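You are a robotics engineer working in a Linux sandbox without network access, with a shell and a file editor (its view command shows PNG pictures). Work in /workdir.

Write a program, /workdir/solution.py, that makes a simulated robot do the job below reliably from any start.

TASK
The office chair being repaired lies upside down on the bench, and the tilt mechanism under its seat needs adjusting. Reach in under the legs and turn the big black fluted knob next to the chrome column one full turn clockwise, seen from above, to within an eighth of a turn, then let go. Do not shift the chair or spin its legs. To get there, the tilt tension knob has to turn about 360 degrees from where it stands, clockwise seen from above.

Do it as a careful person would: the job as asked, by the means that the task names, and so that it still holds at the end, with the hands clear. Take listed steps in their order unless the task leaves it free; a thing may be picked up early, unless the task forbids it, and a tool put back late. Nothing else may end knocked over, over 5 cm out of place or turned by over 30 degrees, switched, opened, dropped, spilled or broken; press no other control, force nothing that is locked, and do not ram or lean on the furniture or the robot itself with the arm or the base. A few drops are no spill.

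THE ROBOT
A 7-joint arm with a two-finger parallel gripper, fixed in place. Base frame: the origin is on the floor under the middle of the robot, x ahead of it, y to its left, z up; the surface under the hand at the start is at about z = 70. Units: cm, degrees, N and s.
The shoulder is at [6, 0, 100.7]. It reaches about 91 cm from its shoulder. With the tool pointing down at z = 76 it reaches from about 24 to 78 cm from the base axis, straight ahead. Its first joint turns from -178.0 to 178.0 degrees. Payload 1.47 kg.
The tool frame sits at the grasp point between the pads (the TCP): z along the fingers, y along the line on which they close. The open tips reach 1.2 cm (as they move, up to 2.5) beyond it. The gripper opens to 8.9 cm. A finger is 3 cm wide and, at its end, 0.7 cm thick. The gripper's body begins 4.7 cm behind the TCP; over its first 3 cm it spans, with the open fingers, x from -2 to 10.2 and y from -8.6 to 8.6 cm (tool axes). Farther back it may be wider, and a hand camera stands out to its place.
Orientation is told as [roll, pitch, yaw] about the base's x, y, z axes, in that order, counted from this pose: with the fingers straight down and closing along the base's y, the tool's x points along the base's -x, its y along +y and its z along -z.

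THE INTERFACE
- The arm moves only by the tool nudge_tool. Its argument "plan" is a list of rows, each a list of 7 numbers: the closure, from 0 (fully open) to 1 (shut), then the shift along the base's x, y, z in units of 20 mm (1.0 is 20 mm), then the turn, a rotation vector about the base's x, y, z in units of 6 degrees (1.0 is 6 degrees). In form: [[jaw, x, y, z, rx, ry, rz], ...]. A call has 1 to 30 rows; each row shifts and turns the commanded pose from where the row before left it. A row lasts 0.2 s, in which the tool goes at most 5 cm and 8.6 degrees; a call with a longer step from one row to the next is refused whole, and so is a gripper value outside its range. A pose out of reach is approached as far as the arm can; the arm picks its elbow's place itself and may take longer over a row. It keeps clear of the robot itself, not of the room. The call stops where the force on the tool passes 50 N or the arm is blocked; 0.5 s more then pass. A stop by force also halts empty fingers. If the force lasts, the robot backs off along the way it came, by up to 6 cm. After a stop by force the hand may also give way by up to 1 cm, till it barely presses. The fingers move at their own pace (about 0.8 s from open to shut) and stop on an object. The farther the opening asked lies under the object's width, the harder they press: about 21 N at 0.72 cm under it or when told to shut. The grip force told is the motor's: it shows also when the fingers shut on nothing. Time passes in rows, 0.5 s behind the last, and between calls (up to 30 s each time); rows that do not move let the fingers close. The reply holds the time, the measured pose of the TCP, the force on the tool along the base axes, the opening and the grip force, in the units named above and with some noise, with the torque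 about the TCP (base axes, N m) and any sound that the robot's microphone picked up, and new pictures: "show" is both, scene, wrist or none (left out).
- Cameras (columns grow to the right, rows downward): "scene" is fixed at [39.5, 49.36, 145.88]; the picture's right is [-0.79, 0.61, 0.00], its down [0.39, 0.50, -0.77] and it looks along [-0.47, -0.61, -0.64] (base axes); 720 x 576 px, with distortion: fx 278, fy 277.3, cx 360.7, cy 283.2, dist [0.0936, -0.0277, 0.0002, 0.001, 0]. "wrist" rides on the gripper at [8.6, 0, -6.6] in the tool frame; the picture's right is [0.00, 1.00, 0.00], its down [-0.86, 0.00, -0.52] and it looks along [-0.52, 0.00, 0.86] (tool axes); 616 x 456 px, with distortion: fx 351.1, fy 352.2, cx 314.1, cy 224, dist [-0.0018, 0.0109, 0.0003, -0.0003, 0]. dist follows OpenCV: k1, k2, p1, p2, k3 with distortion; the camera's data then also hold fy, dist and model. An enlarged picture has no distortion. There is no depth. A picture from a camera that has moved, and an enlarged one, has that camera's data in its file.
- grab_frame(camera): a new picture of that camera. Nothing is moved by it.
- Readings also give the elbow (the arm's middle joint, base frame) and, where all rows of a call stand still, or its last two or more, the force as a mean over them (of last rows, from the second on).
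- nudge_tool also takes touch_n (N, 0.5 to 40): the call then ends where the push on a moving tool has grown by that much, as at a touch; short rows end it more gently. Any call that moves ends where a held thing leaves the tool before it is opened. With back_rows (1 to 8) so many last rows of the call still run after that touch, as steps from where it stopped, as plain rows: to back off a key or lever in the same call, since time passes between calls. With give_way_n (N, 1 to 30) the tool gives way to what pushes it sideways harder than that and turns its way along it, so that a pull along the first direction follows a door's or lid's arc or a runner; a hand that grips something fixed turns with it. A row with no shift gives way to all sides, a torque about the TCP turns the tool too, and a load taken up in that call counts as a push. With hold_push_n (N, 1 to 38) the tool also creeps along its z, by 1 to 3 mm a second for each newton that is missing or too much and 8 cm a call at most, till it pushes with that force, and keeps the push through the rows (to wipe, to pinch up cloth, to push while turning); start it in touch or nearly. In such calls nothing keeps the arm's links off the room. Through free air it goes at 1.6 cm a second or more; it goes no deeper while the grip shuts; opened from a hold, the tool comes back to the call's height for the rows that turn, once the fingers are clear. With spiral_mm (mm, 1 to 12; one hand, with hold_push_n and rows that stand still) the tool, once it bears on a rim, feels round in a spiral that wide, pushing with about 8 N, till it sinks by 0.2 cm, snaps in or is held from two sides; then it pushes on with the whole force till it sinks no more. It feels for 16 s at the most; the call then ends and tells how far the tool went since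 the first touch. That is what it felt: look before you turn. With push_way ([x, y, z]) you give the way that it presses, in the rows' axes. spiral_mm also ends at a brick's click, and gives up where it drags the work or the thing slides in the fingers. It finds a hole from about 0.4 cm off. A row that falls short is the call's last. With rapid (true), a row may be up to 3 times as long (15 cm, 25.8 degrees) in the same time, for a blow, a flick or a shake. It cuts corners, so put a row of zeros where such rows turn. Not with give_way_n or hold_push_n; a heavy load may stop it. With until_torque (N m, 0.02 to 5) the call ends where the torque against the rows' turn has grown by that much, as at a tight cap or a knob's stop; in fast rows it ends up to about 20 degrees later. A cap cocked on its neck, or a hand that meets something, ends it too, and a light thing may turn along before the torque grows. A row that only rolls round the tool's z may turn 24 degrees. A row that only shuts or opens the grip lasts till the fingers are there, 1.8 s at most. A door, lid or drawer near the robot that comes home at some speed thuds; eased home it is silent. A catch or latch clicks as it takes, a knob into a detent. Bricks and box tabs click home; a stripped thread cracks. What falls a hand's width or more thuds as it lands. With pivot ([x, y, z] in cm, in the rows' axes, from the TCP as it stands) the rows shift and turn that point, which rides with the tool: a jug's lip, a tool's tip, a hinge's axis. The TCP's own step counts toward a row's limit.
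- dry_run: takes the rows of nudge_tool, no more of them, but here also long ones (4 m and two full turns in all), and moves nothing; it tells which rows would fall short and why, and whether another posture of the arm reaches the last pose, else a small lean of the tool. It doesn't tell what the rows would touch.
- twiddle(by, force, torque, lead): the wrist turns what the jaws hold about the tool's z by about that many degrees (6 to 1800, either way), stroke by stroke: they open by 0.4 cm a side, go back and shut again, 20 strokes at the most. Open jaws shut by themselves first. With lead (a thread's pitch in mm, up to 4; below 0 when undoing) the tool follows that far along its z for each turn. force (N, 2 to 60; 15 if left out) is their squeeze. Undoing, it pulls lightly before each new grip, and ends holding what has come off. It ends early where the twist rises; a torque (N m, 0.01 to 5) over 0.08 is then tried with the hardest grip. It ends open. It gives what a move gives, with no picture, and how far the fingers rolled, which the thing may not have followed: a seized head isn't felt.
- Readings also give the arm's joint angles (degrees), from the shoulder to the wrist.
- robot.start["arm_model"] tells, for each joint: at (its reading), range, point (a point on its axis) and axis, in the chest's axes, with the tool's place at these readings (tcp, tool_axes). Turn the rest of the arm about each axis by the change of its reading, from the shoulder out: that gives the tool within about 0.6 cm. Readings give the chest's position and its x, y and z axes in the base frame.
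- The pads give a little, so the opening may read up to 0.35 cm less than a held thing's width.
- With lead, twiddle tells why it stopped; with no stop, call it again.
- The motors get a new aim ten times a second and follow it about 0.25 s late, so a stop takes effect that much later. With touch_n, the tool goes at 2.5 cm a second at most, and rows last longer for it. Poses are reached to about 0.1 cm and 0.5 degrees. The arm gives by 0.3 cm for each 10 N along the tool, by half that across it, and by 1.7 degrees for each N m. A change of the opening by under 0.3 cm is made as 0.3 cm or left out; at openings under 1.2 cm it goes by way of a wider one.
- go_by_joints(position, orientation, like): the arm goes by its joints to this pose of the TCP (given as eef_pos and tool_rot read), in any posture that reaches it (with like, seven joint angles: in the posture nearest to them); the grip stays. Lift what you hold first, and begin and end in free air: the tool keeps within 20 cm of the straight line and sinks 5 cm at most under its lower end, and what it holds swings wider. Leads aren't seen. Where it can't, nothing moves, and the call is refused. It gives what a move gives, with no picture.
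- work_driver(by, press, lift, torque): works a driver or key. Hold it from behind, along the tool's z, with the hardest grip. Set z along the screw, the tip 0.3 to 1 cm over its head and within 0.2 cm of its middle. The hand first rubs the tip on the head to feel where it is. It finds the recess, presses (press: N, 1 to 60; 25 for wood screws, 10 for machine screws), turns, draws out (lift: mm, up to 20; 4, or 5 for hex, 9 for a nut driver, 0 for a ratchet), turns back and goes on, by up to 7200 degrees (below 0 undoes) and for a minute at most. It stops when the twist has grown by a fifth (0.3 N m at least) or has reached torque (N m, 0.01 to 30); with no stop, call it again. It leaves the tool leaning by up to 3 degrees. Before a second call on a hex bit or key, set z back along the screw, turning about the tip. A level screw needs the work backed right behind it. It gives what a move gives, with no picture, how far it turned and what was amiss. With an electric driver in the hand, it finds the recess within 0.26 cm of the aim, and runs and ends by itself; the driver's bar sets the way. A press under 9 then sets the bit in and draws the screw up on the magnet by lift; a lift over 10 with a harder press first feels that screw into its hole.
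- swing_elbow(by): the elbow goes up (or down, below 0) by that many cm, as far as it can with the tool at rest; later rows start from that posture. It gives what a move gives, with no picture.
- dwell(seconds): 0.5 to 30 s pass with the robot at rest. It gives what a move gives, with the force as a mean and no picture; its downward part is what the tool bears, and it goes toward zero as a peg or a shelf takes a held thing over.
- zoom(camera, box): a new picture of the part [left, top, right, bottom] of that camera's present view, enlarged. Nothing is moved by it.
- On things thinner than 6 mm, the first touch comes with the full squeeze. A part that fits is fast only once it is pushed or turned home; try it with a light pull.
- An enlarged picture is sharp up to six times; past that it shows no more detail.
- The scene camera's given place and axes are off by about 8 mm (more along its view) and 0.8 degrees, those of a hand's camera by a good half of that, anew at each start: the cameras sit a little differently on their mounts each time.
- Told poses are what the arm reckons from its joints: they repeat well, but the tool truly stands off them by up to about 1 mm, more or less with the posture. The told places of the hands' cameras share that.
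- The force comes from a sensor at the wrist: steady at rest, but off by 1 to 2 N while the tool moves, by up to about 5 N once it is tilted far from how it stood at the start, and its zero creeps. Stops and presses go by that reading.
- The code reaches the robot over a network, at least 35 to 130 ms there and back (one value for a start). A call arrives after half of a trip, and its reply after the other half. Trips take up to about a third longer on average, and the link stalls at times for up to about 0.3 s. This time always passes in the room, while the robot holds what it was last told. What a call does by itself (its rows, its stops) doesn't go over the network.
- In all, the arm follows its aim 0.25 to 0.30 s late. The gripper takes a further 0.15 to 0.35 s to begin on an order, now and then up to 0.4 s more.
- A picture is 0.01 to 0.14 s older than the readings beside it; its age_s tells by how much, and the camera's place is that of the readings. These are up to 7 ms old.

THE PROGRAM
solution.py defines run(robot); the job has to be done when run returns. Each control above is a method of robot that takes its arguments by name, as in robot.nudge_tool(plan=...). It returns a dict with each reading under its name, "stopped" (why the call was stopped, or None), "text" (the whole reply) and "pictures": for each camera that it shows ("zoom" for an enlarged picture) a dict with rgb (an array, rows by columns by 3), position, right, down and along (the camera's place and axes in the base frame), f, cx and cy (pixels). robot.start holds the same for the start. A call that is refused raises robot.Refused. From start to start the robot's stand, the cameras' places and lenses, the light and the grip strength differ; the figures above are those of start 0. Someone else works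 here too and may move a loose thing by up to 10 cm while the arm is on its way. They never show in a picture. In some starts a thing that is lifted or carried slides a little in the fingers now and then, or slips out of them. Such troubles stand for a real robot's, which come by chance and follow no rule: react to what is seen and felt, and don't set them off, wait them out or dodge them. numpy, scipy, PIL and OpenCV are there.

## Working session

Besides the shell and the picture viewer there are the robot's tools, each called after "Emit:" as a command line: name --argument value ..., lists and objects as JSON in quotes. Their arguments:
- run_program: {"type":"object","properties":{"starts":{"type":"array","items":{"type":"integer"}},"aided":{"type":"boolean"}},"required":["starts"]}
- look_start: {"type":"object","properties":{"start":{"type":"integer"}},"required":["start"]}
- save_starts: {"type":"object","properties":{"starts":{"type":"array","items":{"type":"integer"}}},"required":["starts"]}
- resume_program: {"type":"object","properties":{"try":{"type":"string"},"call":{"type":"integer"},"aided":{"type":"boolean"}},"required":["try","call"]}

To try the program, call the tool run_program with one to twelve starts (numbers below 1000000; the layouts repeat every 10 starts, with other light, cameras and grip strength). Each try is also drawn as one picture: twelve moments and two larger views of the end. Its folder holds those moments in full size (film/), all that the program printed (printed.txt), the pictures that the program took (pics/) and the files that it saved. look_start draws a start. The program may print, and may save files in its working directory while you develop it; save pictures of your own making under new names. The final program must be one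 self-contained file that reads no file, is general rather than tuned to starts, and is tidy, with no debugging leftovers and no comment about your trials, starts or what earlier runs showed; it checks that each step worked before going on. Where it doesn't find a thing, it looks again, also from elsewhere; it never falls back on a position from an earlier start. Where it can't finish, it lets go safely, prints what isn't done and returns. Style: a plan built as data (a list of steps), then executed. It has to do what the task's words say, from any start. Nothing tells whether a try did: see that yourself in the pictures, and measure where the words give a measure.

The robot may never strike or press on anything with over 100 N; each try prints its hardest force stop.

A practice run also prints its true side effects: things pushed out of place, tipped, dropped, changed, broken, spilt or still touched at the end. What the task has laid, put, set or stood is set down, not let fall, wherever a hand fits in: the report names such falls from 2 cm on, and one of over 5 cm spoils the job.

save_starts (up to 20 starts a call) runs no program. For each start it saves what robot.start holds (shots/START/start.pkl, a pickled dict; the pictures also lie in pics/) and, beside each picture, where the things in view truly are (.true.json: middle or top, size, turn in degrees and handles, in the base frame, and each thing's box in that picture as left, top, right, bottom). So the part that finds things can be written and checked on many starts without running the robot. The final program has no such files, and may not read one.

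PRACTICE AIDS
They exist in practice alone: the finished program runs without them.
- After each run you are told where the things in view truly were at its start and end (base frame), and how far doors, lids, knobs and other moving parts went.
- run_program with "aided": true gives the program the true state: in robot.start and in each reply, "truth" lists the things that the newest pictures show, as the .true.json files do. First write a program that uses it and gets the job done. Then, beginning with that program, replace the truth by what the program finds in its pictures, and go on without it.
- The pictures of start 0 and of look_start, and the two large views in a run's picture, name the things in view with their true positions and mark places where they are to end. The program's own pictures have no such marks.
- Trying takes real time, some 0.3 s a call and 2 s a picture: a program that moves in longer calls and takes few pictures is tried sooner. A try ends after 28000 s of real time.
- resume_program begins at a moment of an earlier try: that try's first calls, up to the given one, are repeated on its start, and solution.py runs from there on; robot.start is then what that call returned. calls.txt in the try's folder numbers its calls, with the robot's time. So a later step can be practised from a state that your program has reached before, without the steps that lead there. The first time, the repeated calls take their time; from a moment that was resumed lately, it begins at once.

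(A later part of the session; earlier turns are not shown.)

```bash
cd /workdir && cmp solution.py dev/main.py && wc -l solution.py && cat solution.py
```

```text
525 solution.py
"""Turn the tilt tension knob of an upturned office chair one full turn clockwise.

The hand camera finds the knob by the hole in its top and by the column beside it. The hand
reaches in under the legs, takes the knob from the side and turns it in short strokes about the
knob's own axis. After each stroke the flutes show how far the knob has really gone.

Units are cm, degrees and N. A heading is an angle about the base's z, anticlockwise from its x.
"""
import cv2
import numpy as np
from scipy.spatial.transform import Rotation

UP = np.array([0.0, 0.0, 1.0])
TOOL_DOWN = np.diag([-1.0, 1.0, -1.0])
OPEN, SHUT = 0.0, 1.0

# The arm: joint angles that keep the hand low and near, and the loads that stop a move.
TUCK_SHOULDER, TUCK_ELBOW = -19.0, 147.0
FOLD_SHOULDER, FOLD_ELBOW = -2.0, 171.0
TOUCH = 8.0
TURN_GUARDS = {"touch_n": 15.0, "until_torque": 1.2}

# The knob and the column.
HOLE_RADIUS = 0.6
FACE_RADIUS = 1.6
BARREL_RADIUS = 3.0
FLUTES = 6
RIM_RADIUS = (1.5, 2.9)
GRIP_WIDTH = (5.0, 7.5)
COLUMN_RADIUS = 1.4
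COLUMN_DISTANCE = (5.5, 13.0)

# The search: rounds of (tool tilt, headings), all with the hand drawn in close to the robot.
SEARCH = [
    (15, [0, -30, -60, 30, 60, -90, 90]),
    (25, [75, 45, 15, -15, -45, -75]),
    (8, [-90, -60, -30, 0, 30, 60, 90]),
]
SURVEY_TILT = 15
SURVEY_PANS = (-9, 9, 0)
MATCH_ANYWHERE = 0.82
MATCH_NEAR = 0.65

# The way in: (distance short of the knob's axis, height over its top, tool tilt).
STATIONS = [(24.0, 3.8, 15), (14.0, 0.8, 22), (7.0, -1.2, 40)]
GRIP = (0.8, -2.4, 40)

# The turn.
GOAL = 360.0
GOAL_TOLERANCE = 6.0
STROKE = 40.0
MOST_STROKES = 30
ATTEMPTS = 4

# How far to the side of the hand's heading the column may stand and still clear the gripper.
COLUMN_ANGLE_ENTERING = 90.0
COLUMN_ANGLE_TURNING = 80.0


class Setback(Exception):
    """A step has not worked."""


# ---------------------------------------------------------------------------------- geometry

def level(heading):
    """The horizontal unit vector of a heading, or of each of an array of them."""
    angle = np.radians(heading)
    return np.stack([np.cos(angle), np.sin(angle), np.zeros_like(angle)], axis=-1)


def heading_of(vector):
    return float(np.degrees(np.arctan2(vector[1], vector[0])))


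def wrap(angle, period=360.0):
    return (angle + period / 2) % period - period / 2


def yaw(angle):
    return Rotation.from_euler("z", angle, degrees=True).as_matrix()


def tool_axes(heading, tilt):
    """Fingers along the heading and tilted down, closing sideways, with the camera on top."""
    cos, sin = np.cos(np.radians(tilt)), np.sin(np.radians(tilt))
    x, z = level(heading) * sin + UP * cos, level(heading) * cos - UP * sin
    return np.column_stack([x, np.cross(z, x), z])


def turn_between(axes, new_axes):
    return Rotation.from_matrix(new_axes @ axes.T).as_rotvec(degrees=True)


# ------------------------------------------------------------------------------------ vision

def sample(picture, points, blur=0.6):
    """The colours at a grid of points in the base frame, and which of them are in view."""
    offset = points - picture["position"]
    depth = np.maximum(offset @ picture["along"], 1e-3)
    x, y = offset @ picture["right"] / depth, offset @ picture["down"] / depth
    k1, k2, p1, p2, k3 = picture.get("dist", np.zeros(5))
    r2 = np.minimum(x * x + y * y, 4.0)
    gain = 1 + r2 * (k1 + r2 * (k2 + r2 * k3))
    x, y = (x * gain + 2 * p1 * x * y + p2 * (r2 + 2 * x * x),
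            y * gain + 2 * p2 * x * y + p1 * (r2 + 2 * y * y))
    u = (picture["cx"] + picture["f"] * x).astype(np.float32)
    v = (picture["cy"] + picture.get("fy", picture["f"]) * y).astype(np.float32)
    rgb = cv2.GaussianBlur(picture["rgb"].astype(np.float32), (0, 0), blur)
    seen = (u >= 0) & (v >= 0) & (u <= rgb.shape[1] - 1) & (v <= rgb.shape[0] - 1)
    return cv2.remap(rgb, u, v, cv2.INTER_LINEAR, borderMode=cv2.BORDER_REPLICATE), seen


def brightness(picture, points):
    colours, seen = sample(picture, points)
    return colours.mean(axis=-1), seen


def hole_match(view, cell):
    """How well each place in a plan view correlates with a plain face round a dark hole."""
    n = int(FACE_RADIUS / cell)
    radius = cell * np.hypot(*np.mgrid[-n:n + 1, -n:n + 1])
    disc = (radius <= FACE_RADIUS) / np.sum(radius <= FACE_RADIUS)
    face = np.clip((radius - HOLE_RADIUS) / 0.3 + 0.5, 0, 1)
    face -= np.sum(disc * face)
    face /= np.sqrt(np.sum(disc * face ** 2))
    mean = cv2.filter2D(view, -1, disc)
    variance = np.maximum(cv2.filter2D(view * view, -1, disc) - mean ** 2, 0)
    return cv2.filter2D(view, -1, disc * face) / np.sqrt(variance + (0.03 * mean + 0.5) ** 2)


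def on_black_barrel(picture, top):
    """Whether the place tops something dark and colourless that is as wide as the knob."""
    facing = heading_of(picture["position"] - top)
    rim = top + BARREL_RADIUS * level(facing + np.linspace(-50, 50, 15))
    colours, seen = sample(picture, rim - np.linspace(1.5, 4.0, 8)[:, None, None] * UP)
    if seen.mean() < 0.25:
        return False
    barrel = np.percentile(colours[seen], 80, axis=0)
    face, _ = brightness(picture, top + 1.2 * level(np.arange(0.0, 360, 15))[None])
    return barrel.mean() < min(130, 0.8 * face.mean()) and np.ptp(barrel) < 0.6 * barrel.max()


def knob_tops(picture, centre, reach, heights, cell, least):
    """The places round the centre, at these heights, that look like the knob's top: best first."""
    steps = np.arange(-reach - FACE_RADIUS, reach + FACE_RADIUS, cell)
    x, y = np.meshgrid(centre[0] + steps, centre[1] + steps)
    margin = np.ones((int(FACE_RADIUS / cell),) * 2, np.uint8)
    found = []
    for height in heights:
        points = np.dstack([x, y, np.full_like(x, height)])
        view, seen = brightness(picture, points)
        match = hole_match(view, cell) * cv2.erode(seen.astype(np.uint8), margin, borderValue=0)
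        peaks = (match >= least) & (match == cv2.dilate(match, margin))
        found += zip(match[peaks], points[peaks])
    return [top for _, top in sorted(found, key=lambda peak: -peak[0])]


def search_picture(picture):
    """Possible knob tops anywhere ahead; the size of the hole gives a first idea of the range."""
    ahead = picture["position"] + 30 * level(heading_of(picture["along"]))
    heights = picture["position"][2] - np.geomspace(8, 34, 16)
    tops = knob_tops(picture, ahead, 30, heights, 0.13, MATCH_ANYWHERE)
    return [top for top in tops if on_black_barrel(picture, top)]


def triangulate(pictures, points):
    """The point nearest to the lines of sight, and the most by which one of them misses it."""
    eyes = np.array([picture["position"] for picture in pictures])
    sights = np.array(points) - eyes
    sights /= np.linalg.norm(sights, axis=1, keepdims=True)
    across = np.eye(3) - sights[:, :, None] * sights[:, None, :]
    point = np.linalg.lstsq(across.sum(axis=0), np.einsum("nij,nj->i", across, eyes), rcond=None)[0]
    return point, np.linalg.norm(np.einsum("nij,nj->ni", across, point - eyes), axis=1).max()


def upright_edges(picture, places, side):
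    """How clearly an upright edge runs at each of the places, across the direction `side`."""
    points = places[:, None] + np.linspace(-4, 6, 21)[:, None] * UP
    (left, seen_left), (right, seen_right), (low, _), (high, _) = (
        brightness(picture, points + 0.15 * way)
        for way in (side[:, None], -side[:, None], -UP, UP))
    across, along = np.abs(left - right), 1.5 * np.abs(low - high)
    clarity = (across - along) / (across + along + 0.04 * (left + right) + 2)
    seen = seen_left & seen_right
    return np.sum(clarity * seen, axis=1) / np.maximum(seen.sum(axis=1), 8)


def find_column(pictures, top):
    """The column beside a knob top: a rod with two upright edges in all pictures, or None."""
    steps = np.arange(-COLUMN_DISTANCE[1], COLUMN_DISTANCE[1], 0.2)
    x, y = np.meshgrid(steps, steps)
    ring = (np.hypot(x, y) > COLUMN_DISTANCE[0]) & (np.hypot(x, y) < COLUMN_DISTANCE[1])
    places = top + np.column_stack([x[ring], y[ring], np.zeros(ring.sum())])
    score = np.zeros(len(places))
    for picture in pictures:
        side = np.cross(UP, places - picture["position"])
        side /= np.linalg.norm(side, axis=1, keepdims=True)
        edges = [upright_edges(picture, places + way * COLUMN_RADIUS * side, side)
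                 for way in (-1, 1)]
        score += (np.min(edges, axis=0) + np.mean(edges, axis=0)) / (2 * len(pictures))
    return places[score.argmax()] if score.max() > 0.15 else None


def flute_angle(picture, top):
    """The clockwise angle of the flutes, seen from above, or None where they are unclear.

    Going outward from the plain face, the first rings that ripple six times are its fluted rim.
    """
    headings = np.arange(0.0, 360, 2)
    radii = np.arange(*RIM_RADIUS, 0.05)
    view, seen = brightness(picture, top + radii[:, None, None] * level(headings))
    waves = np.column_stack([wave(n * np.radians(headings))
                             for n in (FLUTES, 2, 1, 0) for wave in (np.cos, np.sin)])
    ripples = np.array([
        complex(*np.linalg.lstsq(waves[shown], np.log(ring[shown] + 5), rcond=None)[0][:2])
        for ring, shown in zip(view, seen) if shown.mean() > 0.55])
    if np.abs(ripples).max(initial=0) < 0.05:
        return None
    rim = np.argmax(np.abs(ripples) > 0.3 * np.abs(ripples).max())
    return -np.angle(ripples[rim:rim + 4].sum(), deg=True) / FLUTES


# --------------------------------------------------------------------------------------- arm

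class Arm:
    """Checked moves on top of the robot's controls."""

    def __init__(self, robot):
        self.robot = robot
        self.readings = robot.start
        self.jaw = OPEN
        self.chest = np.array(robot.start["chest position"])
        self.chest_axes = np.array(robot.start["chest axes"]).T
        self.model = robot.start["arm_model"]
        self.shoulder = self.chest + self.chest_axes @ self.model["point"][0]

    @property
    def position(self):
        return np.array(self.readings["eef_pos"])

    @property
    def axes(self):
        told = Rotation.from_euler("xyz", self.readings["tool_rot"], degrees=True)
        return told.as_matrix() @ TOOL_DOWN

    @property
    def heading(self):
        return heading_of(self.axes[:, 2])

    @property
    def joints(self):
        return np.array(self.readings["joint angles"])

    def look(self):
        return self.robot.grab_frame(camera="wrist")["pictures"]["wrist"]

    def pose_at(self, joints):
        """The tool's position and axes at these joint angles."""
        position, axes = np.array(self.model["tcp"]), np.array(self.model["tool_axes"]).T
        chain = zip(joints - np.array(self.model["at"]), self.model["point"], self.model["axis"])
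        for change, point, axis in reversed(list(chain)):
            turn = Rotation.from_rotvec(change * np.array(axis), degrees=True).as_matrix()
            position, axes = point + turn @ (position - point), turn @ axes
        return self.chest + self.chest_axes @ position, self.chest_axes @ axes

    def nudge(self, shift, turn, rows, **options):
        row = [self.jaw] + (np.r_[shift / 2, turn / 6] / rows).tolist()
        self.readings = self.robot.nudge_tool(plan=[row] * rows, **options)

    def check_pose(self, position, axes):
        miss = np.linalg.norm(position - self.position)
        lean = np.linalg.norm(turn_between(self.axes, axes))
        if miss > 0.7 or lean > 3:
            reason = self.readings["stopped"] or "no stop was reported"
            raise Setback(f"the hand ended {miss:.1f} cm and {lean:.0f} degrees off ({reason})")

    def glide(self, position, axes):
        """Go straight to a pose, stopping at a touch, and make up what the move missed."""
        for _ in range(2):
            shift, turn = position - self.position, turn_between(self.axes, axes)
            rows = int(max(np.linalg.norm(shift) / 2, np.linalg.norm(turn) / 5)) + 1
            self.nudge(shift, turn, min(rows, 30), touch_n=TOUCH)
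            if self.readings["stopped"] or np.linalg.norm(position - self.position) < 0.25:
                break
        self.check_pose(position, axes)

    def take_posture(self, joints):
        """Go to a posture in short hops, so that the hand keeps to the joints' own line."""
        start = self.joints
        hops = int(np.abs(joints - start).max() / 45) + 1
        for posture in np.linspace(start, joints, hops + 1)[1:]:
            position, axes = self.pose_at(posture)
            told = Rotation.from_matrix(axes @ TOOL_DOWN).as_euler("xyz", degrees=True)
            try:
                self.readings = self.robot.go_by_joints(
                    position=position.tolist(), orientation=told.tolist(), like=posture.tolist())
            except self.robot.Refused:
                self.glide(position, axes)
            self.check_pose(position, axes)

    def tuck(self):
        """Lean the upper arm back and bend the elbow, while the wrist keeps the hand's pitch."""
        posture = self.joints
        posture[1], posture[3] = min(posture[1], TUCK_SHOULDER), TUCK_ELBOW
        posture[5] += (self.joints - posture)[[1, 3]].sum()
        self.take_posture(posture)

    def look_out(self, heading, tilt):
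        """Face a heading with the arm folded, so that the hand stays short of the work."""
        wrist = 90 + tilt - FOLD_SHOULDER - FOLD_ELBOW
        self.take_posture(np.array([heading, FOLD_SHOULDER, 0, FOLD_ELBOW, 0, wrist, 0]))

    def set_jaw(self, closure):
        self.jaw = closure
        self.nudge(np.zeros(3), np.zeros(3), 1)

    def swing(self, axis, angle):
        """Carry the hand clockwise round an upright axis; tell how far it got."""
        before = self.heading
        pivot = (axis - self.position) * [1, 1, 0]
        self.nudge(np.zeros(3), -angle * UP, int(abs(angle) / 5) + 1,
                   pivot=pivot.tolist(), **TURN_GUARDS)
        return wrap(before - self.heading)


# --------------------------------------------------------------------------------------- job

class Job:
    """The steps of the job, and what they have found out so far."""

    def __init__(self, robot):
        self.arm = Arm(robot)
        self.top = None           # the middle of the knob's top
        self.sightings = []       # (picture, where it shows the top)
        self.column = None
        self.sweep = None         # the headings at which a full stroke begins and ends
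        self.bias = np.zeros(3)   # the camera's error over the knob, in the heading's axes
        self.trail = []           # the poses that lead back out
        self.flutes = None        # the flutes' angle when last seen
        self.carried = 0.0        # the hand's turn with the knob since then
        self.turned = 0.0

    def pose(self, station, heading):
        short, height, tilt = station
        return self.top - short * level(heading) + height * UP, tool_axes(heading, tilt)

    def sight_top(self, reach):
        """A new picture and the knob's top in it, or None where it is not near its known place."""
        for _ in range(2):
            picture = self.arm.look()
            tops = knob_tops(picture, self.top, reach, [self.top[2]], 0.05, MATCH_NEAR)
            if tops:
                return picture, tops[0]
        return None

    def locate(self):
        """Place the knob and the column by the latest sightings, which have to agree."""
        pictures, points = zip(*self.sightings[-4:])
        self.top, miss = triangulate(pictures, points)
        if miss > 1.0:
            raise Setback(f"the views of the knob disagree by {miss:.1f} cm")
        self.column = find_column(pictures, self.top)
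        if self.column is None:
            raise Setback("no column shows beside the knob")

    def free_heading(self, limit):
        """Straight on from the shoulder, as far as the column stays within the limit ahead."""
        straight = heading_of(self.top - self.arm.shoulder)
        off = wrap(straight - heading_of(self.column - self.top))
        return straight - off + np.clip(off, -limit, limit)

    def lower_hand(self):
        """Draw the hand down and in, then level it, so that it passes under the castors."""
        arm = self.arm
        heading = heading_of(arm.position - arm.shoulder)
        arm.set_jaw(OPEN)
        arm.tuck()
        arm.look_out(heading, SURVEY_TILT)

    def survey(self, guess):
        """Look at a possible knob from three places, to fix it and the column in space."""
        self.top, self.sightings = guess, []
        facing = heading_of(guess - self.arm.shoulder)
        for pan in SURVEY_PANS:
            self.arm.look_out(facing + pan, SURVEY_TILT)
            sighting = self.sight_top(6.0)
            if sighting is None:
                raise Setback("the knob does not show from another side")
            self.sightings.append(sighting)
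        self.locate()

    def find_knob(self):
        """Look round until something that seems to be the knob also passes the survey."""
        views = [(heading, tilt) for tilt, headings in SEARCH for heading in headings]
        for view in [(self.arm.heading, SURVEY_TILT)] + views:
            self.arm.look_out(*view)
            for guess in search_picture(self.arm.look())[:1]:
                try:
                    return self.survey(guess)
                except Setback as setback:
                    print(f"Looking on: {setback}.")
        raise Setback("the knob is nowhere to be seen")

    def reach_in(self, station):
        """Go on to the next station under the legs, and see that the knob is still in place."""
        self.trail.append((self.arm.position, self.arm.axes))
        self.arm.glide(*self.pose(station, self.free_heading(COLUMN_ANGLE_ENTERING)))
        sighting = self.sight_top(2.5)
        if sighting is None:
            raise Setback("the knob is no longer where it was")
        self.sightings.append(sighting)
        self.locate()

    def sight_from_above(self, heading):
        """Bring the open fingers round the knob at this heading and look down on it."""
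        self.arm.glide(*self.pose(GRIP, heading))
        sighting = self.sight_top(2.0)
        if sighting is None:
            raise Setback("the knob does not show between the fingers")
        return sighting

    def centre(self):
        """Try the stroke with open fingers. The camera's error turns along and so comes out."""
        self.trail.append((self.arm.position, self.arm.axes))
        middle = self.free_heading(COLUMN_ANGLE_TURNING - STROKE / 2)
        self.sweep = first, last = middle + STROKE / 2, middle - STROKE / 2
        (_, at_last), (_, at_first) = self.sight_from_above(last), self.sight_from_above(first)
        self.bias[:2] = np.linalg.solve((yaw(first) - yaw(last))[:2, :2], (at_first - at_last)[:2])
        if np.linalg.norm(self.bias) > 1.5:
            raise Setback("the knob did not stay in place while the hand swung round it")
        self.top = at_first - yaw(first) @ self.bias

    def read_knob(self):
        """From the stroke's beginning, see how far the knob has turned; tell the gain."""
        picture, top = self.sight_from_above(self.sweep[0])
        flutes = flute_angle(picture, top)
        if flutes is None:
            raise Setback("the knob's flutes cannot be made out")
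        gain = 0.0
        if self.flutes is not None:
            half = self.carried / 2
            gain = half + wrap(flutes - self.flutes - half, 360 / FLUTES)
        self.turned += gain
        self.flutes, self.carried = flutes, 0.0
        shift = top - yaw(self.sweep[0]) @ self.bias - self.top
        if np.linalg.norm(shift) > 0.6:
            raise Setback(f"the knob has shifted by {np.linalg.norm(shift):.1f} cm")
        return gain

    def stroke(self, angle):
        """Take the knob, carry it round by the angle and let it go."""
        arm = self.arm
        arm.set_jaw(SHUT)
        if not GRIP_WIDTH[0] < arm.readings["opening"] < GRIP_WIDTH[1]:
            raise Setback(f"the fingers shut to {arm.readings['opening']} cm, not on the knob")
        self.carried += arm.swing(self.top, angle)
        self.let_go()

    def turn_knob(self, goal):
        """Stroke by stroke, until the knob itself is seen to have gone all the way."""
        self.read_knob()
        idle = 0
        for _ in range(MOST_STROKES):
            if self.turned > goal - GOAL_TOLERANCE:
                return
            angle = min(STROKE, goal - self.turned)
            self.stroke(angle)
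            idle = idle + 1 if self.read_knob() < angle / 4 else 0
            if idle == 3:
                break
        raise Setback("the knob does not follow the hand")

    def let_go(self):
        for _ in range(2):
            self.arm.set_jaw(OPEN)
            if self.arm.readings["opening"] > GRIP_WIDTH[1] + 0.5:
                return
        raise Setback("the fingers do not open")

    def withdraw(self):
        """Let go and leave by the way that the hand came."""
        self.let_go()
        while self.trail:
            self.arm.glide(*self.trail[-1])
            self.trail.pop()


# -------------------------------------------------------------------------------------- plan

PREPARE = [("lower the hand", Job.lower_hand)]
WORK = [
    ("find the knob and the column", Job.find_knob),
    *[("reach in under the legs", Job.reach_in, station) for station in STATIONS],
    ("put the fingers round the knob", Job.reach_in, GRIP),
    ("centre on the knob's axis", Job.centre),
    ("turn the knob", Job.turn_knob, GOAL),
]
LEAVE = [("let go and draw the hand out", Job.withdraw)]


def execute(job, steps):
    """Carry the steps out in order, up to the first that fails; tell whether all worked."""
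    for name, action, *arguments in steps:
        try:
            action(job, *arguments)
        except (Setback, job.arm.robot.Refused) as setback:
            print(f"Could not {name}: {setback}.")
            return False
    return True


def run(robot):
    job = Job(robot)
    done = False
    clear = any(execute(job, PREPARE) for _ in range(2))
    for _ in range(ATTEMPTS):
        if done or not clear:
            break
        done = execute(job, WORK)
        clear = any(execute(job, LEAVE) for _ in range(2))
    print(f"{'Done' if done else 'Not done'}: the knob has turned "
          f"{job.turned + job.carried:.0f} of {GOAL:.0f} degrees clockwise.")
    if not clear:
        print("Not done: the hand could not be moved clear.")
```

Emit:
run_program --starts '[2112,3113,4114,5115,6116,7117,8118,9119,10120,11121,12122,13123]'

```text
start 2112: the program ran to its end; ended at 150 s after 88 calls; force stops 0; side effects: none; picture: runs/011_start2112/film.png
truly, at the start (base frame, cm): tilt tension knob middle [83.5, -0.3, 86.4], turned to 720.0 degrees (shut 0.0, open 2160.0); castor middle [59.2, -1.0, 122.9], turned -90.0 degrees; third castor wheel middle [59.2, -1.3, 124.5], turned to -0.0 degrees (shut 0.0, open 360.0); five-star base middle [85.8, -8.5, 116.8], turned to -0.0 degrees (shut 0.0, open 360.0)
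truly, at the end (base frame, cm): tilt tension knob middle [83.5, -0.3, 86.4], turned to 1080.1 degrees (shut 0.0, open 2160.0); castor middle [59.2, -1.0, 122.9], turned -90.0 degrees; third castor wheel middle [59.2, -1.3, 124.5], turned to -0.0 degrees (shut 0.0, open 360.0); near left plate screw middle [75.7, -0.4, 76.7], turned -74.0 degrees; gas lift column middle [85.8, -8.5, 109.0], slid to 6.94 (shut 0.0, open 10.0); gas lift socket middle [85.0, -5.7, 84.9], turned to -0.0 degrees (shut 0.0, open 12.0); lever keeper screw middle [81.6, -11.4, 79.2], turned to 0.0 degrees (shut 0.0, open 1080.0); keeper tab washer middle [81.9, -11.1, 78.9], turned to -0.0 degrees (shut 0.0, open 180.0); five-star base middle [85.8, -8.5, 116.8], turned to -0.0 degrees (shut 0.0, open 360.0); upturned chair seat middle [82.0, -7.1, 73.5], turned -74.0 degrees; tilt mechanism middle [85.7, -8.0, 79.3], turned -74.0 degrees; near right plate screw middle [81.0, -19.7, 76.7], turned -74.0 degrees; tool drawer middle [36.7, -13.6, 59.1], slid to 0.0 (shut 0.0, open 33.0); worn castor middle [69.1, -32.4, 122.9], turned -90.0 degrees
truly, parts that move: tilt tension knob turns from 0 (shut) to 2160 (open) degrees: 720 at the start, 719.7 to 1080.1 on the way, 1080.1 at the end; third castor wheel turns from 0 (shut) to 360 (open) degrees: -0 at the start, -0 to -0 on the way, -0 at the end; five-star base turns from 0 (shut) to 360 (open) degrees: -0 at the start, -0 to -0 on the way, -0 at the end; gas lift socket turns from 0 (shut) to 12 (open) degrees: -0 at the start, -0 to -0 on the way, -0 at the end; lever keeper screw turns from 0 (shut) to 1080 (open) degrees: 0 at the start, 0 to 0 on the way, 0 at the end; keeper tab washer turns from 0 (shut) to 180 (open) degrees: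 -0 at the start, -0 to -0 on the way, -0 at the end; gas lift column slides from 0 (shut) to 100 (open) mm: 69.2 at the start, 69.2 to 69.4 on the way, 69.4 at the end; worn castor wheel turns from 0 (shut) to 360 (open) degrees: -0 at the start, -0 to -0 on the way, -0 at the end
Done: the knob has turned 360 of 360 degrees clockwise.

start 3113: the program ran to its end; ended at 167 s after 90 calls; force stops 0; side effects: none; picture: runs/011_start3113/film.png
truly, at the start (base frame, cm): tilt tension knob middle [58.9, -66.3, 86.4], turned to 720.0 degrees (shut 0.0, open 2160.0); castor middle [41.2, -49.6, 122.9], turned -135.0 degrees; third castor wheel middle [41.0, -49.9, 124.5], turned to -0.0 degrees (shut 0.0, open 360.0)
truly, at the end (base frame, cm): tilt tension knob middle [58.9, -66.3, 86.4], turned to 1079.9 degrees (shut 0.0, open 2160.0); castor middle [41.2, -49.6, 122.9], turned -135.0 degrees; third castor wheel middle [41.0, -49.9, 124.5], turned to -0.0 degrees (shut 0.0, open 360.0); near left plate screw middle [53.2, -60.9, 76.7], turned -119.0 degrees
truly, parts that move: tilt tension knob turns from 0 (shut) to 2160 (open) degrees: 720 at the start, 720 to 1079.9 on the way, 1079.9 at the end; third castor wheel turns from 0 (shut) to 360 (open) degrees: -0 at the start, -0 to -0 on the way, -0 at the end; gas lift socket turns from 0 (shut) to 12 (open) degrees: -0 at the start, -0 to -0 on the way, -0 at the end; lever keeper screw turns from 0 (shut) to 1080 (open) degrees: 0 at the start, 0 to 0 on the way, 0 at the end; keeper tab washer turns from 0 (shut) to 180 (open) degrees: -0 at the start, -0 to -0 on the way, -0 at the end; gas lift column slides from 0 (shut) to 100 (open) mm: 69.2 at the start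, 69.2 to 69.4 on the way, 69.4 at the end; five-star base turns from 0 (shut) to 360 (open) degrees: -0 at the start, -0 to -0 on the way, -0 at the end; fourth castor wheel turns from 0 (shut) to 360 (open) degrees: -0 at the start, -0 to -0 on the way, -0 at the end
Done: the knob has turned 360 of 360 degrees clockwise.

start 4114: the program ran to its end; ended at 153 s after 87 calls; force stops 0; side effects: none; picture: runs/011_start4114/film.png
truly, at the start (base frame, cm): tilt tension knob middle [83.5, 4.7, 86.4], turned to 720.0 degrees (shut 0.0, open 2160.0); castor middle [59.2, 4.0, 122.9], turned -90.0 degrees; third castor wheel middle [59.2, 3.7, 124.5], turned to -0.0 degrees (shut 0.0, open 360.0); five-star base middle [85.8, -3.5, 116.8], turned to -0.0 degrees (shut 0.0, open 360.0)
truly, at the end (base frame, cm): tilt tension knob middle [83.5, 4.7, 86.4], turned to 1080.1 degrees (shut 0.0, open 2160.0); castor middle [59.2, 4.0, 122.9], turned -90.0 degrees; third castor wheel middle [59.2, 3.7, 124.5], turned to -0.0 degrees (shut 0.0, open 360.0); near left plate screw middle [75.7, 4.6, 76.7], turned -75.0 degrees; gas lift column middle [85.8, -3.5, 109.0], slid to 6.94 (shut 0.0, open 10.0); gas lift socket middle [85.0, -0.7, 84.9], turned to -0.0 degrees (shut 0.0, open 12.0); lever keeper screw middle [81.6, -6.4, 79.2], turned to 0.0 degrees (shut 0.0, open 1080.0); keeper tab washer middle [81.9, -6.1, 78.9], turned to -0.0 degrees (shut 0.0, open 180.0); five-star base middle [85.8, -3.5, 116.8], turned to -0.0 degrees (shut 0.0, open 360.0); upturned chair seat middle [82.1, -2.1, 73.5], turned -75.0 degrees; tilt mechanism middle [85.7, -3.0, 79.3], turned -75.0 degrees; near right plate screw middle [81.0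, -14.7, 76.7], turned -75.0 degrees; worn castor middle [69.1, -27.4, 122.9], turned -90.0 degrees; tool drawer middle [36.7, -8.6, 59.1], slid to 0.0 (shut 0.0, open 33.0); worn castor wheel middle [69.1, -27.7, 124.5], turned to 0.0 degrees (shut 0.0, open 360.0)
truly, parts that move: tilt tension knob turns from 0 (shut) to 2160 (open) degrees: 720 at the start, 720 to 1080.1 on the way, 1080.1 at the end; third castor wheel turns from 0 (shut) to 360 (open) degrees: -0 at the start, -0 to -0 on the way, -0 at the end; five-star base turns from 0 (shut) to 360 (open) degrees: -0 at the start, -0 to -0 on the way, -0 at the end; gas lift socket turns from 0 (shut) to 12 (open) degrees: -0 at the start, -0 to -0 on the way, -0 at the end; gas lift column slides from 0 (shut) to 100 (open) mm: 69.2 at the start, 69.2 to 69.4 on the way, 69.4 at the end; tool drawer slides from 0 (shut) to 330 (open) mm: 0 at the start, 0 to 0 on the way, 0 at the end; lever keeper screw turns from 0 (shut) to 1080 (open) degrees: 0 at the start, 0 to 0 on the way, 0 at the end; keeper tab washer turns from 0 (shut) to 180 (open) degrees: -0 at the start, -0 to -0 on the way, -0 at the end
Done: the knob has turned 360 of 360 degrees clockwise.

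start 5115: the program ran to its end; ended at 150 s after 85 calls; force stops 0; side effects: none; picture: runs/011_start5115/film.png
truly, at the start (base frame, cm): tilt tension knob middle [83.5, -0.3, 86.4], turned to 720.0 degrees (shut 0.0, open 2160.0); castor middle [59.2, -1.0, 122.9], turned -90.0 degrees; third castor wheel middle [59.2, -1.3, 124.5], turned to -0.0 degrees (shut 0.0, open 360.0)
truly, at the end (base frame, cm): tilt tension knob middle [83.5, -0.3, 86.4], turned to 1079.0 degrees (shut 0.0, open 2160.0); castor middle [59.2, -1.0, 122.9], turned -90.0 degrees; third castor wheel middle [59.2, -1.3, 124.5], turned to 0.0 degrees (shut 0.0, open 360.0); near left plate screw middle [75.7, -0.4, 76.7], turned -75.0 degrees; gas lift socket middle [85.0, -5.7, 84.9], turned to -0.0 degrees (shut 0.0, open 12.0); gas lift column middle [85.8, -8.5, 109.0], slid to 6.94 (shut 0.0, open 10.0); lever keeper screw middle [81.6, -11.4, 79.2], turned to 0.0 degrees (shut 0.0, open 1080.0); keeper tab washer middle [81.9, -11.1, 78.9], turned to -0.0 degrees (shut 0.0, open 180.0); five-star base middle [85.8, -8.5, 116.8], turned to -0.0 degrees (shut 0.0, open 360.0); upturned chair seat middle [82.0, -7.1, 73.5], turned -75.0 degrees; tilt mechanism middle [85.7, -8.0, 79.3], turned -75.0 degrees; near right plate screw middle [81.0, -19.7, 76.7], turned -75.0 degrees; tool drawer middle [36.7, -13.6, 59.1], slid to 0.0 (shut 0.0, open 33.0)
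truly, parts that move: tilt tension knob turns from 0 (shut) to 2160 (open) degrees: 720 at the start, 719.8 to 1079 on the way, 1079 at the end; third castor wheel turns from 0 (shut) to 360 (open) degrees: -0 at the start, -0 to -0 on the way, 0 at the end; gas lift socket turns from 0 (shut) to 12 (open) degrees: -0 at the start, -0 to -0 on the way, -0 at the end; gas lift column slides from 0 (shut) to 100 (open) mm: 69.2 at the start, 69.2 to 69.4 on the way, 69.4 at the end; lever keeper screw turns from 0 (shut) to 1080 (open) degrees: 0 at the start, 0 to 0 on the way, 0 at the end; keeper tab washer turns from 0 (shut) to 180 (open) degrees: -0 at the start, -0 to -0 on the way, -0 at the end; five-star base turns from 0 (shut) to 360 (open) degrees: -0 at the start, -0 to -0 on the way, -0 at the end; worn castor wheel turns from 0 (shut) to 360 (open) degrees: -0 at the start, -0 to -0 on the way, -0 at the end
Done: the knob has turned 359 of 360 degrees clockwise.

start 6116: the program ran to its end; ended at 164 s after 91 calls; force stops 0; side effects: none; picture: runs/011_start6116/film.png
truly, at the start (base frame, cm): tilt tension knob middle [58.9, -66.3, 86.4], turned to 720.0 degrees (shut 0.0, open 2160.0); castor middle [41.2, -49.6, 122.9], turned -135.0 degrees; third castor wheel middle [41.0, -49.9, 124.5], turned to -0.0 degrees (shut 0.0, open 360.0)
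truly, at the end (base frame, cm): tilt tension knob middle [58.9, -66.3, 86.4], turned to 1079.2 degrees (shut 0.0, open 2160.0); castor middle [41.2, -49.6, 122.9], turned -135.0 degrees; third castor wheel middle [41.0, -49.9, 124.5], turned to -0.0 degrees (shut 0.0, open 360.0); near left plate screw middle [53.2, -60.9, 76.7], turned -119.0 degrees; tool drawer middle [16.3, -42.6, 59.1], slid to 0.0 (shut 0.0, open 33.0)
truly, parts that move: tilt tension knob turns from 0 (shut) to 2160 (open) degrees: 720 at the start, 720 to 1079.2 on the way, 1079.2 at the end; third castor wheel turns from 0 (shut) to 360 (open) degrees: -0 at the start, -0 to -0 on the way, -0 at the end; tool drawer slides from 0 (shut) to 330 (open) mm: 0 at the start, 0 to 0 on the way, 0 at the end; gas lift socket turns from 0 (shut) to 12 (open) degrees: -0 at the start, -0 to -0 on the way, -0 at the end; lever keeper screw turns from 0 (shut) to 1080 (open) degrees: 0 at the start, 0 to 0 on the way, 0 at the end; keeper tab washer turns from 0 (shut) to 180 (open) degrees: -0 at the start, -0 to -0 on the way, -0 at the end; gas lift column slides from 0 (shut) to 100 (open) mm: 69.2 at the start, 69.2 to 69.4 on the way, 69.4 at the end; five-star base turns from 0 (shut) to 360 (open) degrees: -0 at the start, -0 to -0 on the way, -0 at the end
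Done: the knob has turned 359 of 360 degrees clockwise.

start 7117: the program ran to its end; ended at 137 s after 79 calls; force stops 0; side effects: none; picture: runs/011_start7117/film.png
truly, at the start (base frame, cm): tilt tension knob middle [83.5, 4.7, 86.4], turned to 720.0 degrees (shut 0.0, open 2160.0); castor middle [59.2, 4.0, 122.9], turned -90.0 degrees; third castor wheel middle [59.2, 3.7, 124.5], turned to -0.0 degrees (shut 0.0, open 360.0)
truly, at the end (base frame, cm): tilt tension knob middle [83.5, 4.7, 86.4], turned to 1075.2 degrees (shut 0.0, open 2160.0); castor middle [59.2, 4.0, 122.9], turned -90.0 degrees; third castor wheel middle [59.2, 3.7, 124.5], turned to 0.0 degrees (shut 0.0, open 360.0); near left plate screw middle [75.7, 4.6, 76.7], turned -75.0 degrees; gas lift column middle [85.8, -3.5, 109.0], slid to 6.94 (shut 0.0, open 10.0); gas lift socket middle [85.0, -0.7, 84.9], turned to -0.0 degrees (shut 0.0, open 12.0); lever keeper screw middle [81.6, -6.4, 79.2], turned to 0.0 degrees (shut 0.0, open 1080.0); keeper tab washer middle [81.9, -6.1, 78.9], turned to -0.0 degrees (shut 0.0, open 180.0); five-star base middle [85.8, -3.5, 116.8], turned to -0.0 degrees (shut 0.0, open 360.0); upturned chair seat middle [82.1, -2.1, 73.5], turned -75.0 degrees; tilt mechanism middle [85.7, -3.0, 79.3], turned -75.0 degrees; near right plate screw middle [81.0, -14.7, 76.7], turned -75.0 degrees; worn castor middle [69.1, -27.4, 122.9], turned -90.0 degrees; tool drawer middle [36.7, -8.6, 59.1], slid to 0.0 (shut 0.0, open 33.0); worn castor wheel middle [69.1, -27.7, 124.5], turned to 0.0 degrees (shut 0.0, open 360.0)
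truly, parts that move: tilt tension knob turns from 0 (shut) to 2160 (open) degrees: 720 at the start, 720 to 1075.2 on the way, 1075.2 at the end; third castor wheel turns from 0 (shut) to 360 (open) degrees: -0 at the start, -0 to -0 on the way, 0 at the end; tool drawer slides from 0 (shut) to 330 (open) mm: 0 at the start, 0 to 0 on the way, 0 at the end; gas lift socket turns from 0 (shut) to 12 (open) degrees: -0 at the start, -0 to -0 on the way, -0 at the end; keeper tab washer turns from 0 (shut) to 180 (open) degrees: -0 at the start, -0 to -0 on the way, -0 at the end; gas lift column slides from 0 (shut) to 100 (open) mm: 69.2 at the start, 69.2 to 69.4 on the way, 69.4 at the end; five-star base turns from 0 (shut) to 360 (open) degrees: -0 at the start, -0 to -0 on the way, -0 at the end; lever keeper screw turns from 0 (shut) to 1080 (open) degrees: 0 at the start, 0 to 0 on the way, 0 at the end
Done: the knob has turned 355 of 360 degrees clockwise.

start 8118: the program ran to its end; ended at 147 s after 86 calls; force stops 0; side effects: none; picture: runs/011_start8118/film.png
truly, at the start (base frame, cm): tilt tension knob middle [83.5, -0.3, 86.4], turned to 720.0 degrees (shut 0.0, open 2160.0); castor middle [59.2, -1.0, 122.9], turned -90.0 degrees; third castor wheel middle [59.2, -1.3, 124.5], turned to -0.0 degrees (shut 0.0, open 360.0)
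truly, at the end (base frame, cm): tilt tension knob middle [83.5, -0.3, 86.4], turned to 1074.9 degrees (shut 0.0, open 2160.0); castor middle [59.2, -1.0, 122.9], turned -90.0 degrees; third castor wheel middle [59.2, -1.3, 124.5], turned to -0.0 degrees (shut 0.0, open 360.0); near left plate screw middle [75.7, -0.4, 76.7], turned -75.0 degrees; gas lift column middle [85.8, -8.5, 109.0], slid to 6.94 (shut 0.0, open 10.0); gas lift socket middle [85.0, -5.7, 84.9], turned to -0.0 degrees (shut 0.0, open 12.0); lever keeper screw middle [81.6, -11.4, 79.2], turned to 0.0 degrees (shut 0.0, open 1080.0); keeper tab washer middle [81.9, -11.1, 78.9], turned to -0.0 degrees (shut 0.0, open 180.0); five-star base middle [85.8, -8.5, 116.8], turned to -0.0 degrees (shut 0.0, open 360.0); upturned chair seat middle [82.1, -7.1, 73.5], turned -75.0 degrees; tilt mechanism middle [85.7, -8.0, 79.3], turned -75.0 degrees; near right plate screw middle [81.0, -19.7, 76.7], turned -75.0 degrees; tool drawer middle [36.7, -13.6, 59.1], slid to 0.0 (shut 0.0, open 33.0); worn castor middle [69.1, -32.4, 122.9], turned -90.0 degrees
truly, parts that move: tilt tension knob turns from 0 (shut) to 2160 (open) degrees: 720 at the start, 719.9 to 1074.9 on the way, 1074.9 at the end; third castor wheel turns from 0 (shut) to 360 (open) degrees: -0 at the start, -0 to -0 on the way, -0 at the end; gas lift column slides from 0 (shut) to 100 (open) mm: 69.2 at the start, 69.2 to 69.4 on the way, 69.4 at the end; gas lift socket turns from 0 (shut) to 12 (open) degrees: -0 at the start, -0 to -0 on the way, -0 at the end; five-star base turns from 0 (shut) to 360 (open) degrees: -0 at the start, -0 to -0 on the way, -0 at the end; tool drawer slides from 0 (shut) to 330 (open) mm: 0 at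 the start, 0 to 0 on the way, 0 at the end; lever keeper screw turns from 0 (shut) to 1080 (open) degrees: 0 at the start, 0 to 0 on the way, 0 at the end; keeper tab washer turns from 0 (shut) to 180 (open) degrees: -0 at the start, -0 to -0 on the way, -0 at the end
Done: the knob has turned 355 of 360 degrees clockwise.

start 9119: the program ran to its end; ended at 145 s after 83 calls; force stops 0; side effects: none; picture: runs/011_start9119/film.png
truly, at the start (base frame, cm): tilt tension knob middle [83.5, 4.7, 86.4], turned to 720.0 degrees (shut 0.0, open 2160.0); worn castor middle [69.1, -27.4, 122.9], turned -90.0 degrees; worn castor wheel middle [69.1, -27.7, 124.5], turned to -0.0 degrees (shut 0.0, open 360.0); third castor wheel middle [59.2, 3.7, 124.5], turned to -0.0 degrees (shut 0.0, open 360.0); castor middle [59.2, 4.0, 122.9], turned -90.0 degrees
truly, at the end (base frame, cm): tilt tension knob middle [83.5, 4.7, 86.4], turned to 1074.9 degrees (shut 0.0, open 2160.0); castor middle [59.2, 4.0, 122.9], turned -90.0 degrees; third castor wheel middle [59.2, 3.7, 124.5], turned to -0.0 degrees (shut 0.0, open 360.0); near left plate screw middle [75.7, 4.6, 76.7], turned -75.0 degrees; gas lift column middle [85.8, -3.5, 109.0], slid to 6.94 (shut 0.0, open 10.0); gas lift socket middle [85.0, -0.7, 84.9], turned to -0.0 degrees (shut 0.0, open 12.0); lever keeper screw middle [81.6, -6.4, 79.2], turned to 0.0 degrees (shut 0.0, open 1080.0); keeper tab washer middle [81.9, -6.1, 78.9], turned to -0.0 degrees (shut 0.0, open 180.0); five-star base middle [85.8, -3.5, 116.8], turned to -0.0 degrees (shut 0.0, open 360.0); upturned chair seat middle [82.1, -2.1, 73.5], turned -75.0 degrees; tilt mechanism middle [85.7, -3.0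, 79.3], turned -75.0 degrees; near right plate screw middle [81.0, -14.7, 76.7], turned -75.0 degrees; worn castor middle [69.1, -27.4, 122.9], turned -90.0 degrees; tool drawer middle [36.7, -8.6, 59.1], slid to 0.0 (shut 0.0, open 33.0); worn castor wheel middle [69.1, -27.7, 124.5], turned to -0.0 degrees (shut 0.0, open 360.0)
truly, parts that move: tilt tension knob turns from 0 (shut) to 2160 (open) degrees: 720 at the start, 719.9 to 1074.9 on the way, 1074.9 at the end; worn castor wheel turns from 0 (shut) to 360 (open) degrees: -0 at the start, -0 to -0 on the way, -0 at the end; third castor wheel turns from 0 (shut) to 360 (open) degrees: -0 at the start, -0 to -0 on the way, -0 at the end; tool drawer slides from 0 (shut) to 330 (open) mm: 0 at the start, 0 to 0 on the way, 0 at the end; gas lift column slides from 0 (shut) to 100 (open) mm: 69.2 at the start, 69.2 to 69.4 on the way, 69.4 at the end; gas lift socket turns from 0 (shut) to 12 (open) degrees: -0 at the start, -0 to -0 on the way, -0 at the end; five-star base turns from 0 (shut) to 360 (open) degrees: -0 at the start, -0 to -0 on the way, -0 at the end; lever keeper screw turns from 0 (shut) to 1080 (open) degrees: 0 at the start, 0 to 0 on the way, 0 at the end
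Done: the knob has turned 355 of 360 degrees clockwise.

start 10120: the program ran to its end; ended at 161 s after 90 calls; force stops 0; side effects: none; picture: runs/011_start10120/film.png
truly, at the start (base frame, cm): tilt tension knob middle [58.9, -66.3, 86.4], turned to 720.0 degrees (shut 0.0, open 2160.0); third castor wheel middle [41.0, -49.9, 124.5], turned to -0.0 degrees (shut 0.0, open 360.0); castor middle [41.2, -49.6, 122.9], turned -135.0 degrees; worn castor middle [26.0, -78.8, 122.9], turned -135.0 degrees; worn castor wheel middle [25.8, -79.1, 124.5], turned to -0.0 degrees (shut 0.0, open 360.0)
truly, at the end (base frame, cm): tilt tension knob middle [58.9, -66.3, 86.4], turned to 1080.6 degrees (shut 0.0, open 2160.0); castor middle [41.2, -49.6, 122.9], turned -135.0 degrees; third castor wheel middle [41.0, -49.9, 124.5], turned to -0.0 degrees (shut 0.0, open 360.0); near left plate screw middle [53.2, -60.9, 76.7], turned -119.0 degrees; tool drawer middle [16.3, -42.6, 59.1], slid to 0.0 (shut 0.0, open 33.0)
truly, parts that move: tilt tension knob turns from 0 (shut) to 2160 (open) degrees: 720 at the start, 719.9 to 1080.6 on the way, 1080.6 at the end; third castor wheel turns from 0 (shut) to 360 (open) degrees: -0 at the start, -0 to -0 on the way, -0 at the end; worn castor wheel turns from 0 (shut) to 360 (open) degrees: -0 at the start, -0 to -0 on the way, -0 at the end; tool drawer slides from 0 (shut) to 330 (open) mm: 0 at the start, 0 to 0 on the way, 0 at the end; gas lift socket turns from 0 (shut) to 12 (open) degrees: -0 at the start, -0 to -0 on the way, -0 at the end; lever keeper screw turns from 0 (shut) to 1080 (open) degrees: 0 at the start, 0 to 0 on the way, 0 at the end; keeper tab washer turns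 from 0 (shut) to 180 (open) degrees: -0 at the start, -0 to -0 on the way, -0 at the end; gas lift column slides from 0 (shut) to 100 (open) mm: 69.2 at the start, 69.2 to 69.4 on the way, 69.4 at the end
Done: the knob has turned 361 of 360 degrees clockwise.

start 11121: the program ran to its end; ended at 165 s after 90 calls; force stops 0; side effects: none; picture: runs/011_start11121/film.png
truly, at the start (base frame, cm): tilt tension knob middle [83.5, 4.7, 86.4], turned to 720.0 degrees (shut 0.0, open 2160.0); third castor wheel middle [59.2, 3.7, 124.5], turned to -0.0 degrees (shut 0.0, open 360.0); castor middle [59.2, 4.0, 122.9], turned -90.0 degrees; worn castor middle [69.1, -27.4, 122.9], turned -90.0 degrees; worn castor wheel middle [69.1, -27.7, 124.5], turned to -0.0 degrees (shut 0.0, open 360.0)
truly, at the end (base frame, cm): tilt tension knob middle [83.5, 4.7, 86.4], turned to 1079.1 degrees (shut 0.0, open 2160.0); castor middle [59.2, 4.0, 122.9], turned -90.0 degrees; third castor wheel middle [59.2, 3.7, 124.5], turned to -0.0 degrees (shut 0.0, open 360.0); near left plate screw middle [75.7, 4.6, 76.7], turned -74.0 degrees; gas lift column middle [85.8, -3.5, 109.0], slid to 6.94 (shut 0.0, open 10.0); gas lift socket middle [85.0, -0.7, 84.9], turned to -0.0 degrees (shut 0.0, open 12.0); lever keeper screw middle [81.6, -6.4, 79.2], turned to 0.0 degrees (shut 0.0, open 1080.0); keeper tab washer middle [81.9, -6.1, 78.9], turned to -0.0 degrees (shut 0.0, open 180.0); five-star base middle [85.8, -3.5, 116.8], turned to -0.0 degrees (shut 0.0, open 360.0); upturned chair seat middle [82.0, -2.1, 73.5], turned -74.0 degrees; tilt mechanism middle [85.7, -3.0, 79.3], turned -74.0 degrees; near right plate screw middle [81.0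, -14.7, 76.7], turned -75.0 degrees; worn castor middle [69.1, -27.4, 122.9], turned -90.0 degrees; worn castor wheel middle [69.1, -27.7, 124.5], turned to -0.0 degrees (shut 0.0, open 360.0)
truly, parts that move: tilt tension knob turns from 0 (shut) to 2160 (open) degrees: 720 at the start, 719.8 to 1079.1 on the way, 1079.1 at the end; third castor wheel turns from 0 (shut) to 360 (open) degrees: -0 at the start, -0 to -0 on the way, -0 at the end; worn castor wheel turns from 0 (shut) to 360 (open) degrees: -0 at the start, -0 to -0 on the way, -0 at the end; lever keeper screw turns from 0 (shut) to 1080 (open) degrees: 0 at the start, 0 to 0 on the way, 0 at the end; keeper tab washer turns from 0 (shut) to 180 (open) degrees: -0 at the start, -0 to -0 on the way, -0 at the end; gas lift column slides from 0 (shut) to 100 (open) mm: 69.2 at the start, 69.2 to 69.4 on the way, 69.4 at the end; gas lift socket turns from 0 (shut) to 12 (open) degrees: -0 at the start, -0 to -0 on the way, -0 at the end; five-star base turns from 0 (shut) to 360 (open) degrees: -0 at the start, -0 to -0 on the way, -0 at the end
Done: the knob has turned 359 of 360 degrees clockwise.

start 12122: the program ran to its end; ended at 150 s after 83 calls; force stops 0; side effects: none; picture: runs/011_start12122/film.png
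truly, at the start (base frame, cm): tilt tension knob middle [83.5, -0.3, 86.4], turned to 720.0 degrees (shut 0.0, open 2160.0); third castor wheel middle [59.2, -1.3, 124.5], turned to -0.0 degrees (shut 0.0, open 360.0); castor middle [59.2, -1.0, 122.9], turned -90.0 degrees; worn castor middle [69.1, -32.4, 122.9], turned -90.0 degrees; worn castor wheel middle [69.1, -32.7, 124.5], turned to -0.0 degrees (shut 0.0, open 360.0)
truly, at the end (base frame, cm): tilt tension knob middle [83.5, -0.3, 86.4], turned to 1076.1 degrees (shut 0.0, open 2160.0); castor middle [59.2, -1.0, 122.9], turned -90.0 degrees; third castor wheel middle [59.2, -1.3, 124.5], turned to 0.0 degrees (shut 0.0, open 360.0); near left plate screw middle [75.7, -0.4, 76.7], turned -74.0 degrees; gas lift column middle [85.8, -8.5, 109.0], slid to 6.94 (shut 0.0, open 10.0); gas lift socket middle [85.0, -5.7, 84.9], turned to -0.0 degrees (shut 0.0, open 12.0); lever keeper screw middle [81.6, -11.4, 79.2], turned to 0.0 degrees (shut 0.0, open 1080.0); keeper tab washer middle [81.9, -11.1, 78.9], turned to -0.0 degrees (shut 0.0, open 180.0); five-star base middle [85.8, -8.5, 116.8], turned to 0.0 degrees (shut 0.0, open 360.0); upturned chair seat middle [82.1, -7.1, 73.5], turned -75.0 degrees; tilt mechanism middle [85.7, -8.0, 79.3], turned -75.0 degrees; near right plate screw middle [81.0, -19.7, 76.7], turned -74.0 degrees; tool drawer middle [36.7, -13.6, 59.1], slid to 0.0 (shut 0.0, open 33.0); worn castor middle [69.1, -32.4, 122.9], turned -90.0 degrees
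truly, parts that move: tilt tension knob turns from 0 (shut) to 2160 (open) degrees: 720 at the start, 719.8 to 1076.1 on the way, 1076.1 at the end; third castor wheel turns from 0 (shut) to 360 (open) degrees: -0 at the start, -0 to -0 on the way, 0 at the end; worn castor wheel turns from 0 (shut) to 360 (open) degrees: -0 at the start, -0 to -0 on the way, -0 at the end; tool drawer slides from 0 (shut) to 330 (open) mm: 0 at the start, 0 to 0 on the way, 0 at the end; lever keeper screw turns from 0 (shut) to 1080 (open) degrees: 0 at the start, 0 to 0 on the way, 0 at the end; keeper tab washer turns from 0 (shut) to 180 (open) degrees: -0 at the start, -0 to -0 on the way, -0 at the end; gas lift socket turns from 0 (shut) to 12 (open) degrees: -0 at the start, -0 to -0 on the way, -0 at the end; gas lift column slides from 0 (shut) to 100 (open) mm: 69.2 at the start, 69.2 to 69.4 on the way, 69.4 at the end
Done: the knob has turned 356 of 360 degrees clockwise.

start 13123: the program ran to its end; ended at 158 s after 87 calls; force stops 0; side effects: none; picture: runs/011_start13123/film.png
truly, at the start (base frame, cm): tilt tension knob middle [58.9, -66.3, 86.4], turned to 720.0 degrees (shut 0.0, open 2160.0); castor middle [41.2, -49.6, 122.9], turned -135.0 degrees; third castor wheel middle [41.0, -49.9, 124.5], turned to -0.0 degrees (shut 0.0, open 360.0)
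truly, at the end (base frame, cm): tilt tension knob middle [58.9, -66.3, 86.4], turned to 1080.5 degrees (shut 0.0, open 2160.0); castor middle [41.2, -49.6, 122.9], turned -135.0 degrees; third castor wheel middle [41.0, -49.9, 124.5], turned to -0.0 degrees (shut 0.0, open 360.0); near left plate screw middle [53.2, -60.9, 76.7], turned -119.0 degrees; tool drawer middle [16.3, -42.6, 59.1], slid to 0.0 (shut 0.0, open 33.0)
truly, parts that move: tilt tension knob turns from 0 (shut) to 2160 (open) degrees: 720 at the start, 719.8 to 1080.5 on the way, 1080.5 at the end; third castor wheel turns from 0 (shut) to 360 (open) degrees: -0 at the start, -0 to -0 on the way, -0 at the end; tool drawer slides from 0 (shut) to 330 (open) mm: 0 at the start, 0 to 0 on the way, 0 at the end; gas lift socket turns from 0 (shut) to 12 (open) degrees: -0 at the start, -0 to -0 on the way, -0 at the end; lever keeper screw turns from 0 (shut) to 1080 (open) degrees: 0 at the start, 0 to 0 on the way, 0 at the end; keeper tab washer turns from 0 (shut) to 180 (open) degrees: -0 at the start, -0 to -0 on the way, -0 at the end; gas lift column slides from 0 (shut) to 100 (open) mm: 69.2 at the start, 69.2 to 69.4 on the way, 69.4 at the end; five-star base turns from 0 (shut) to 360 (open) degrees: -0 at the start, -0 to -0 on the way, -0 at the end
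Done: the knob has turned 360 of 360 degrees clockwise.
```

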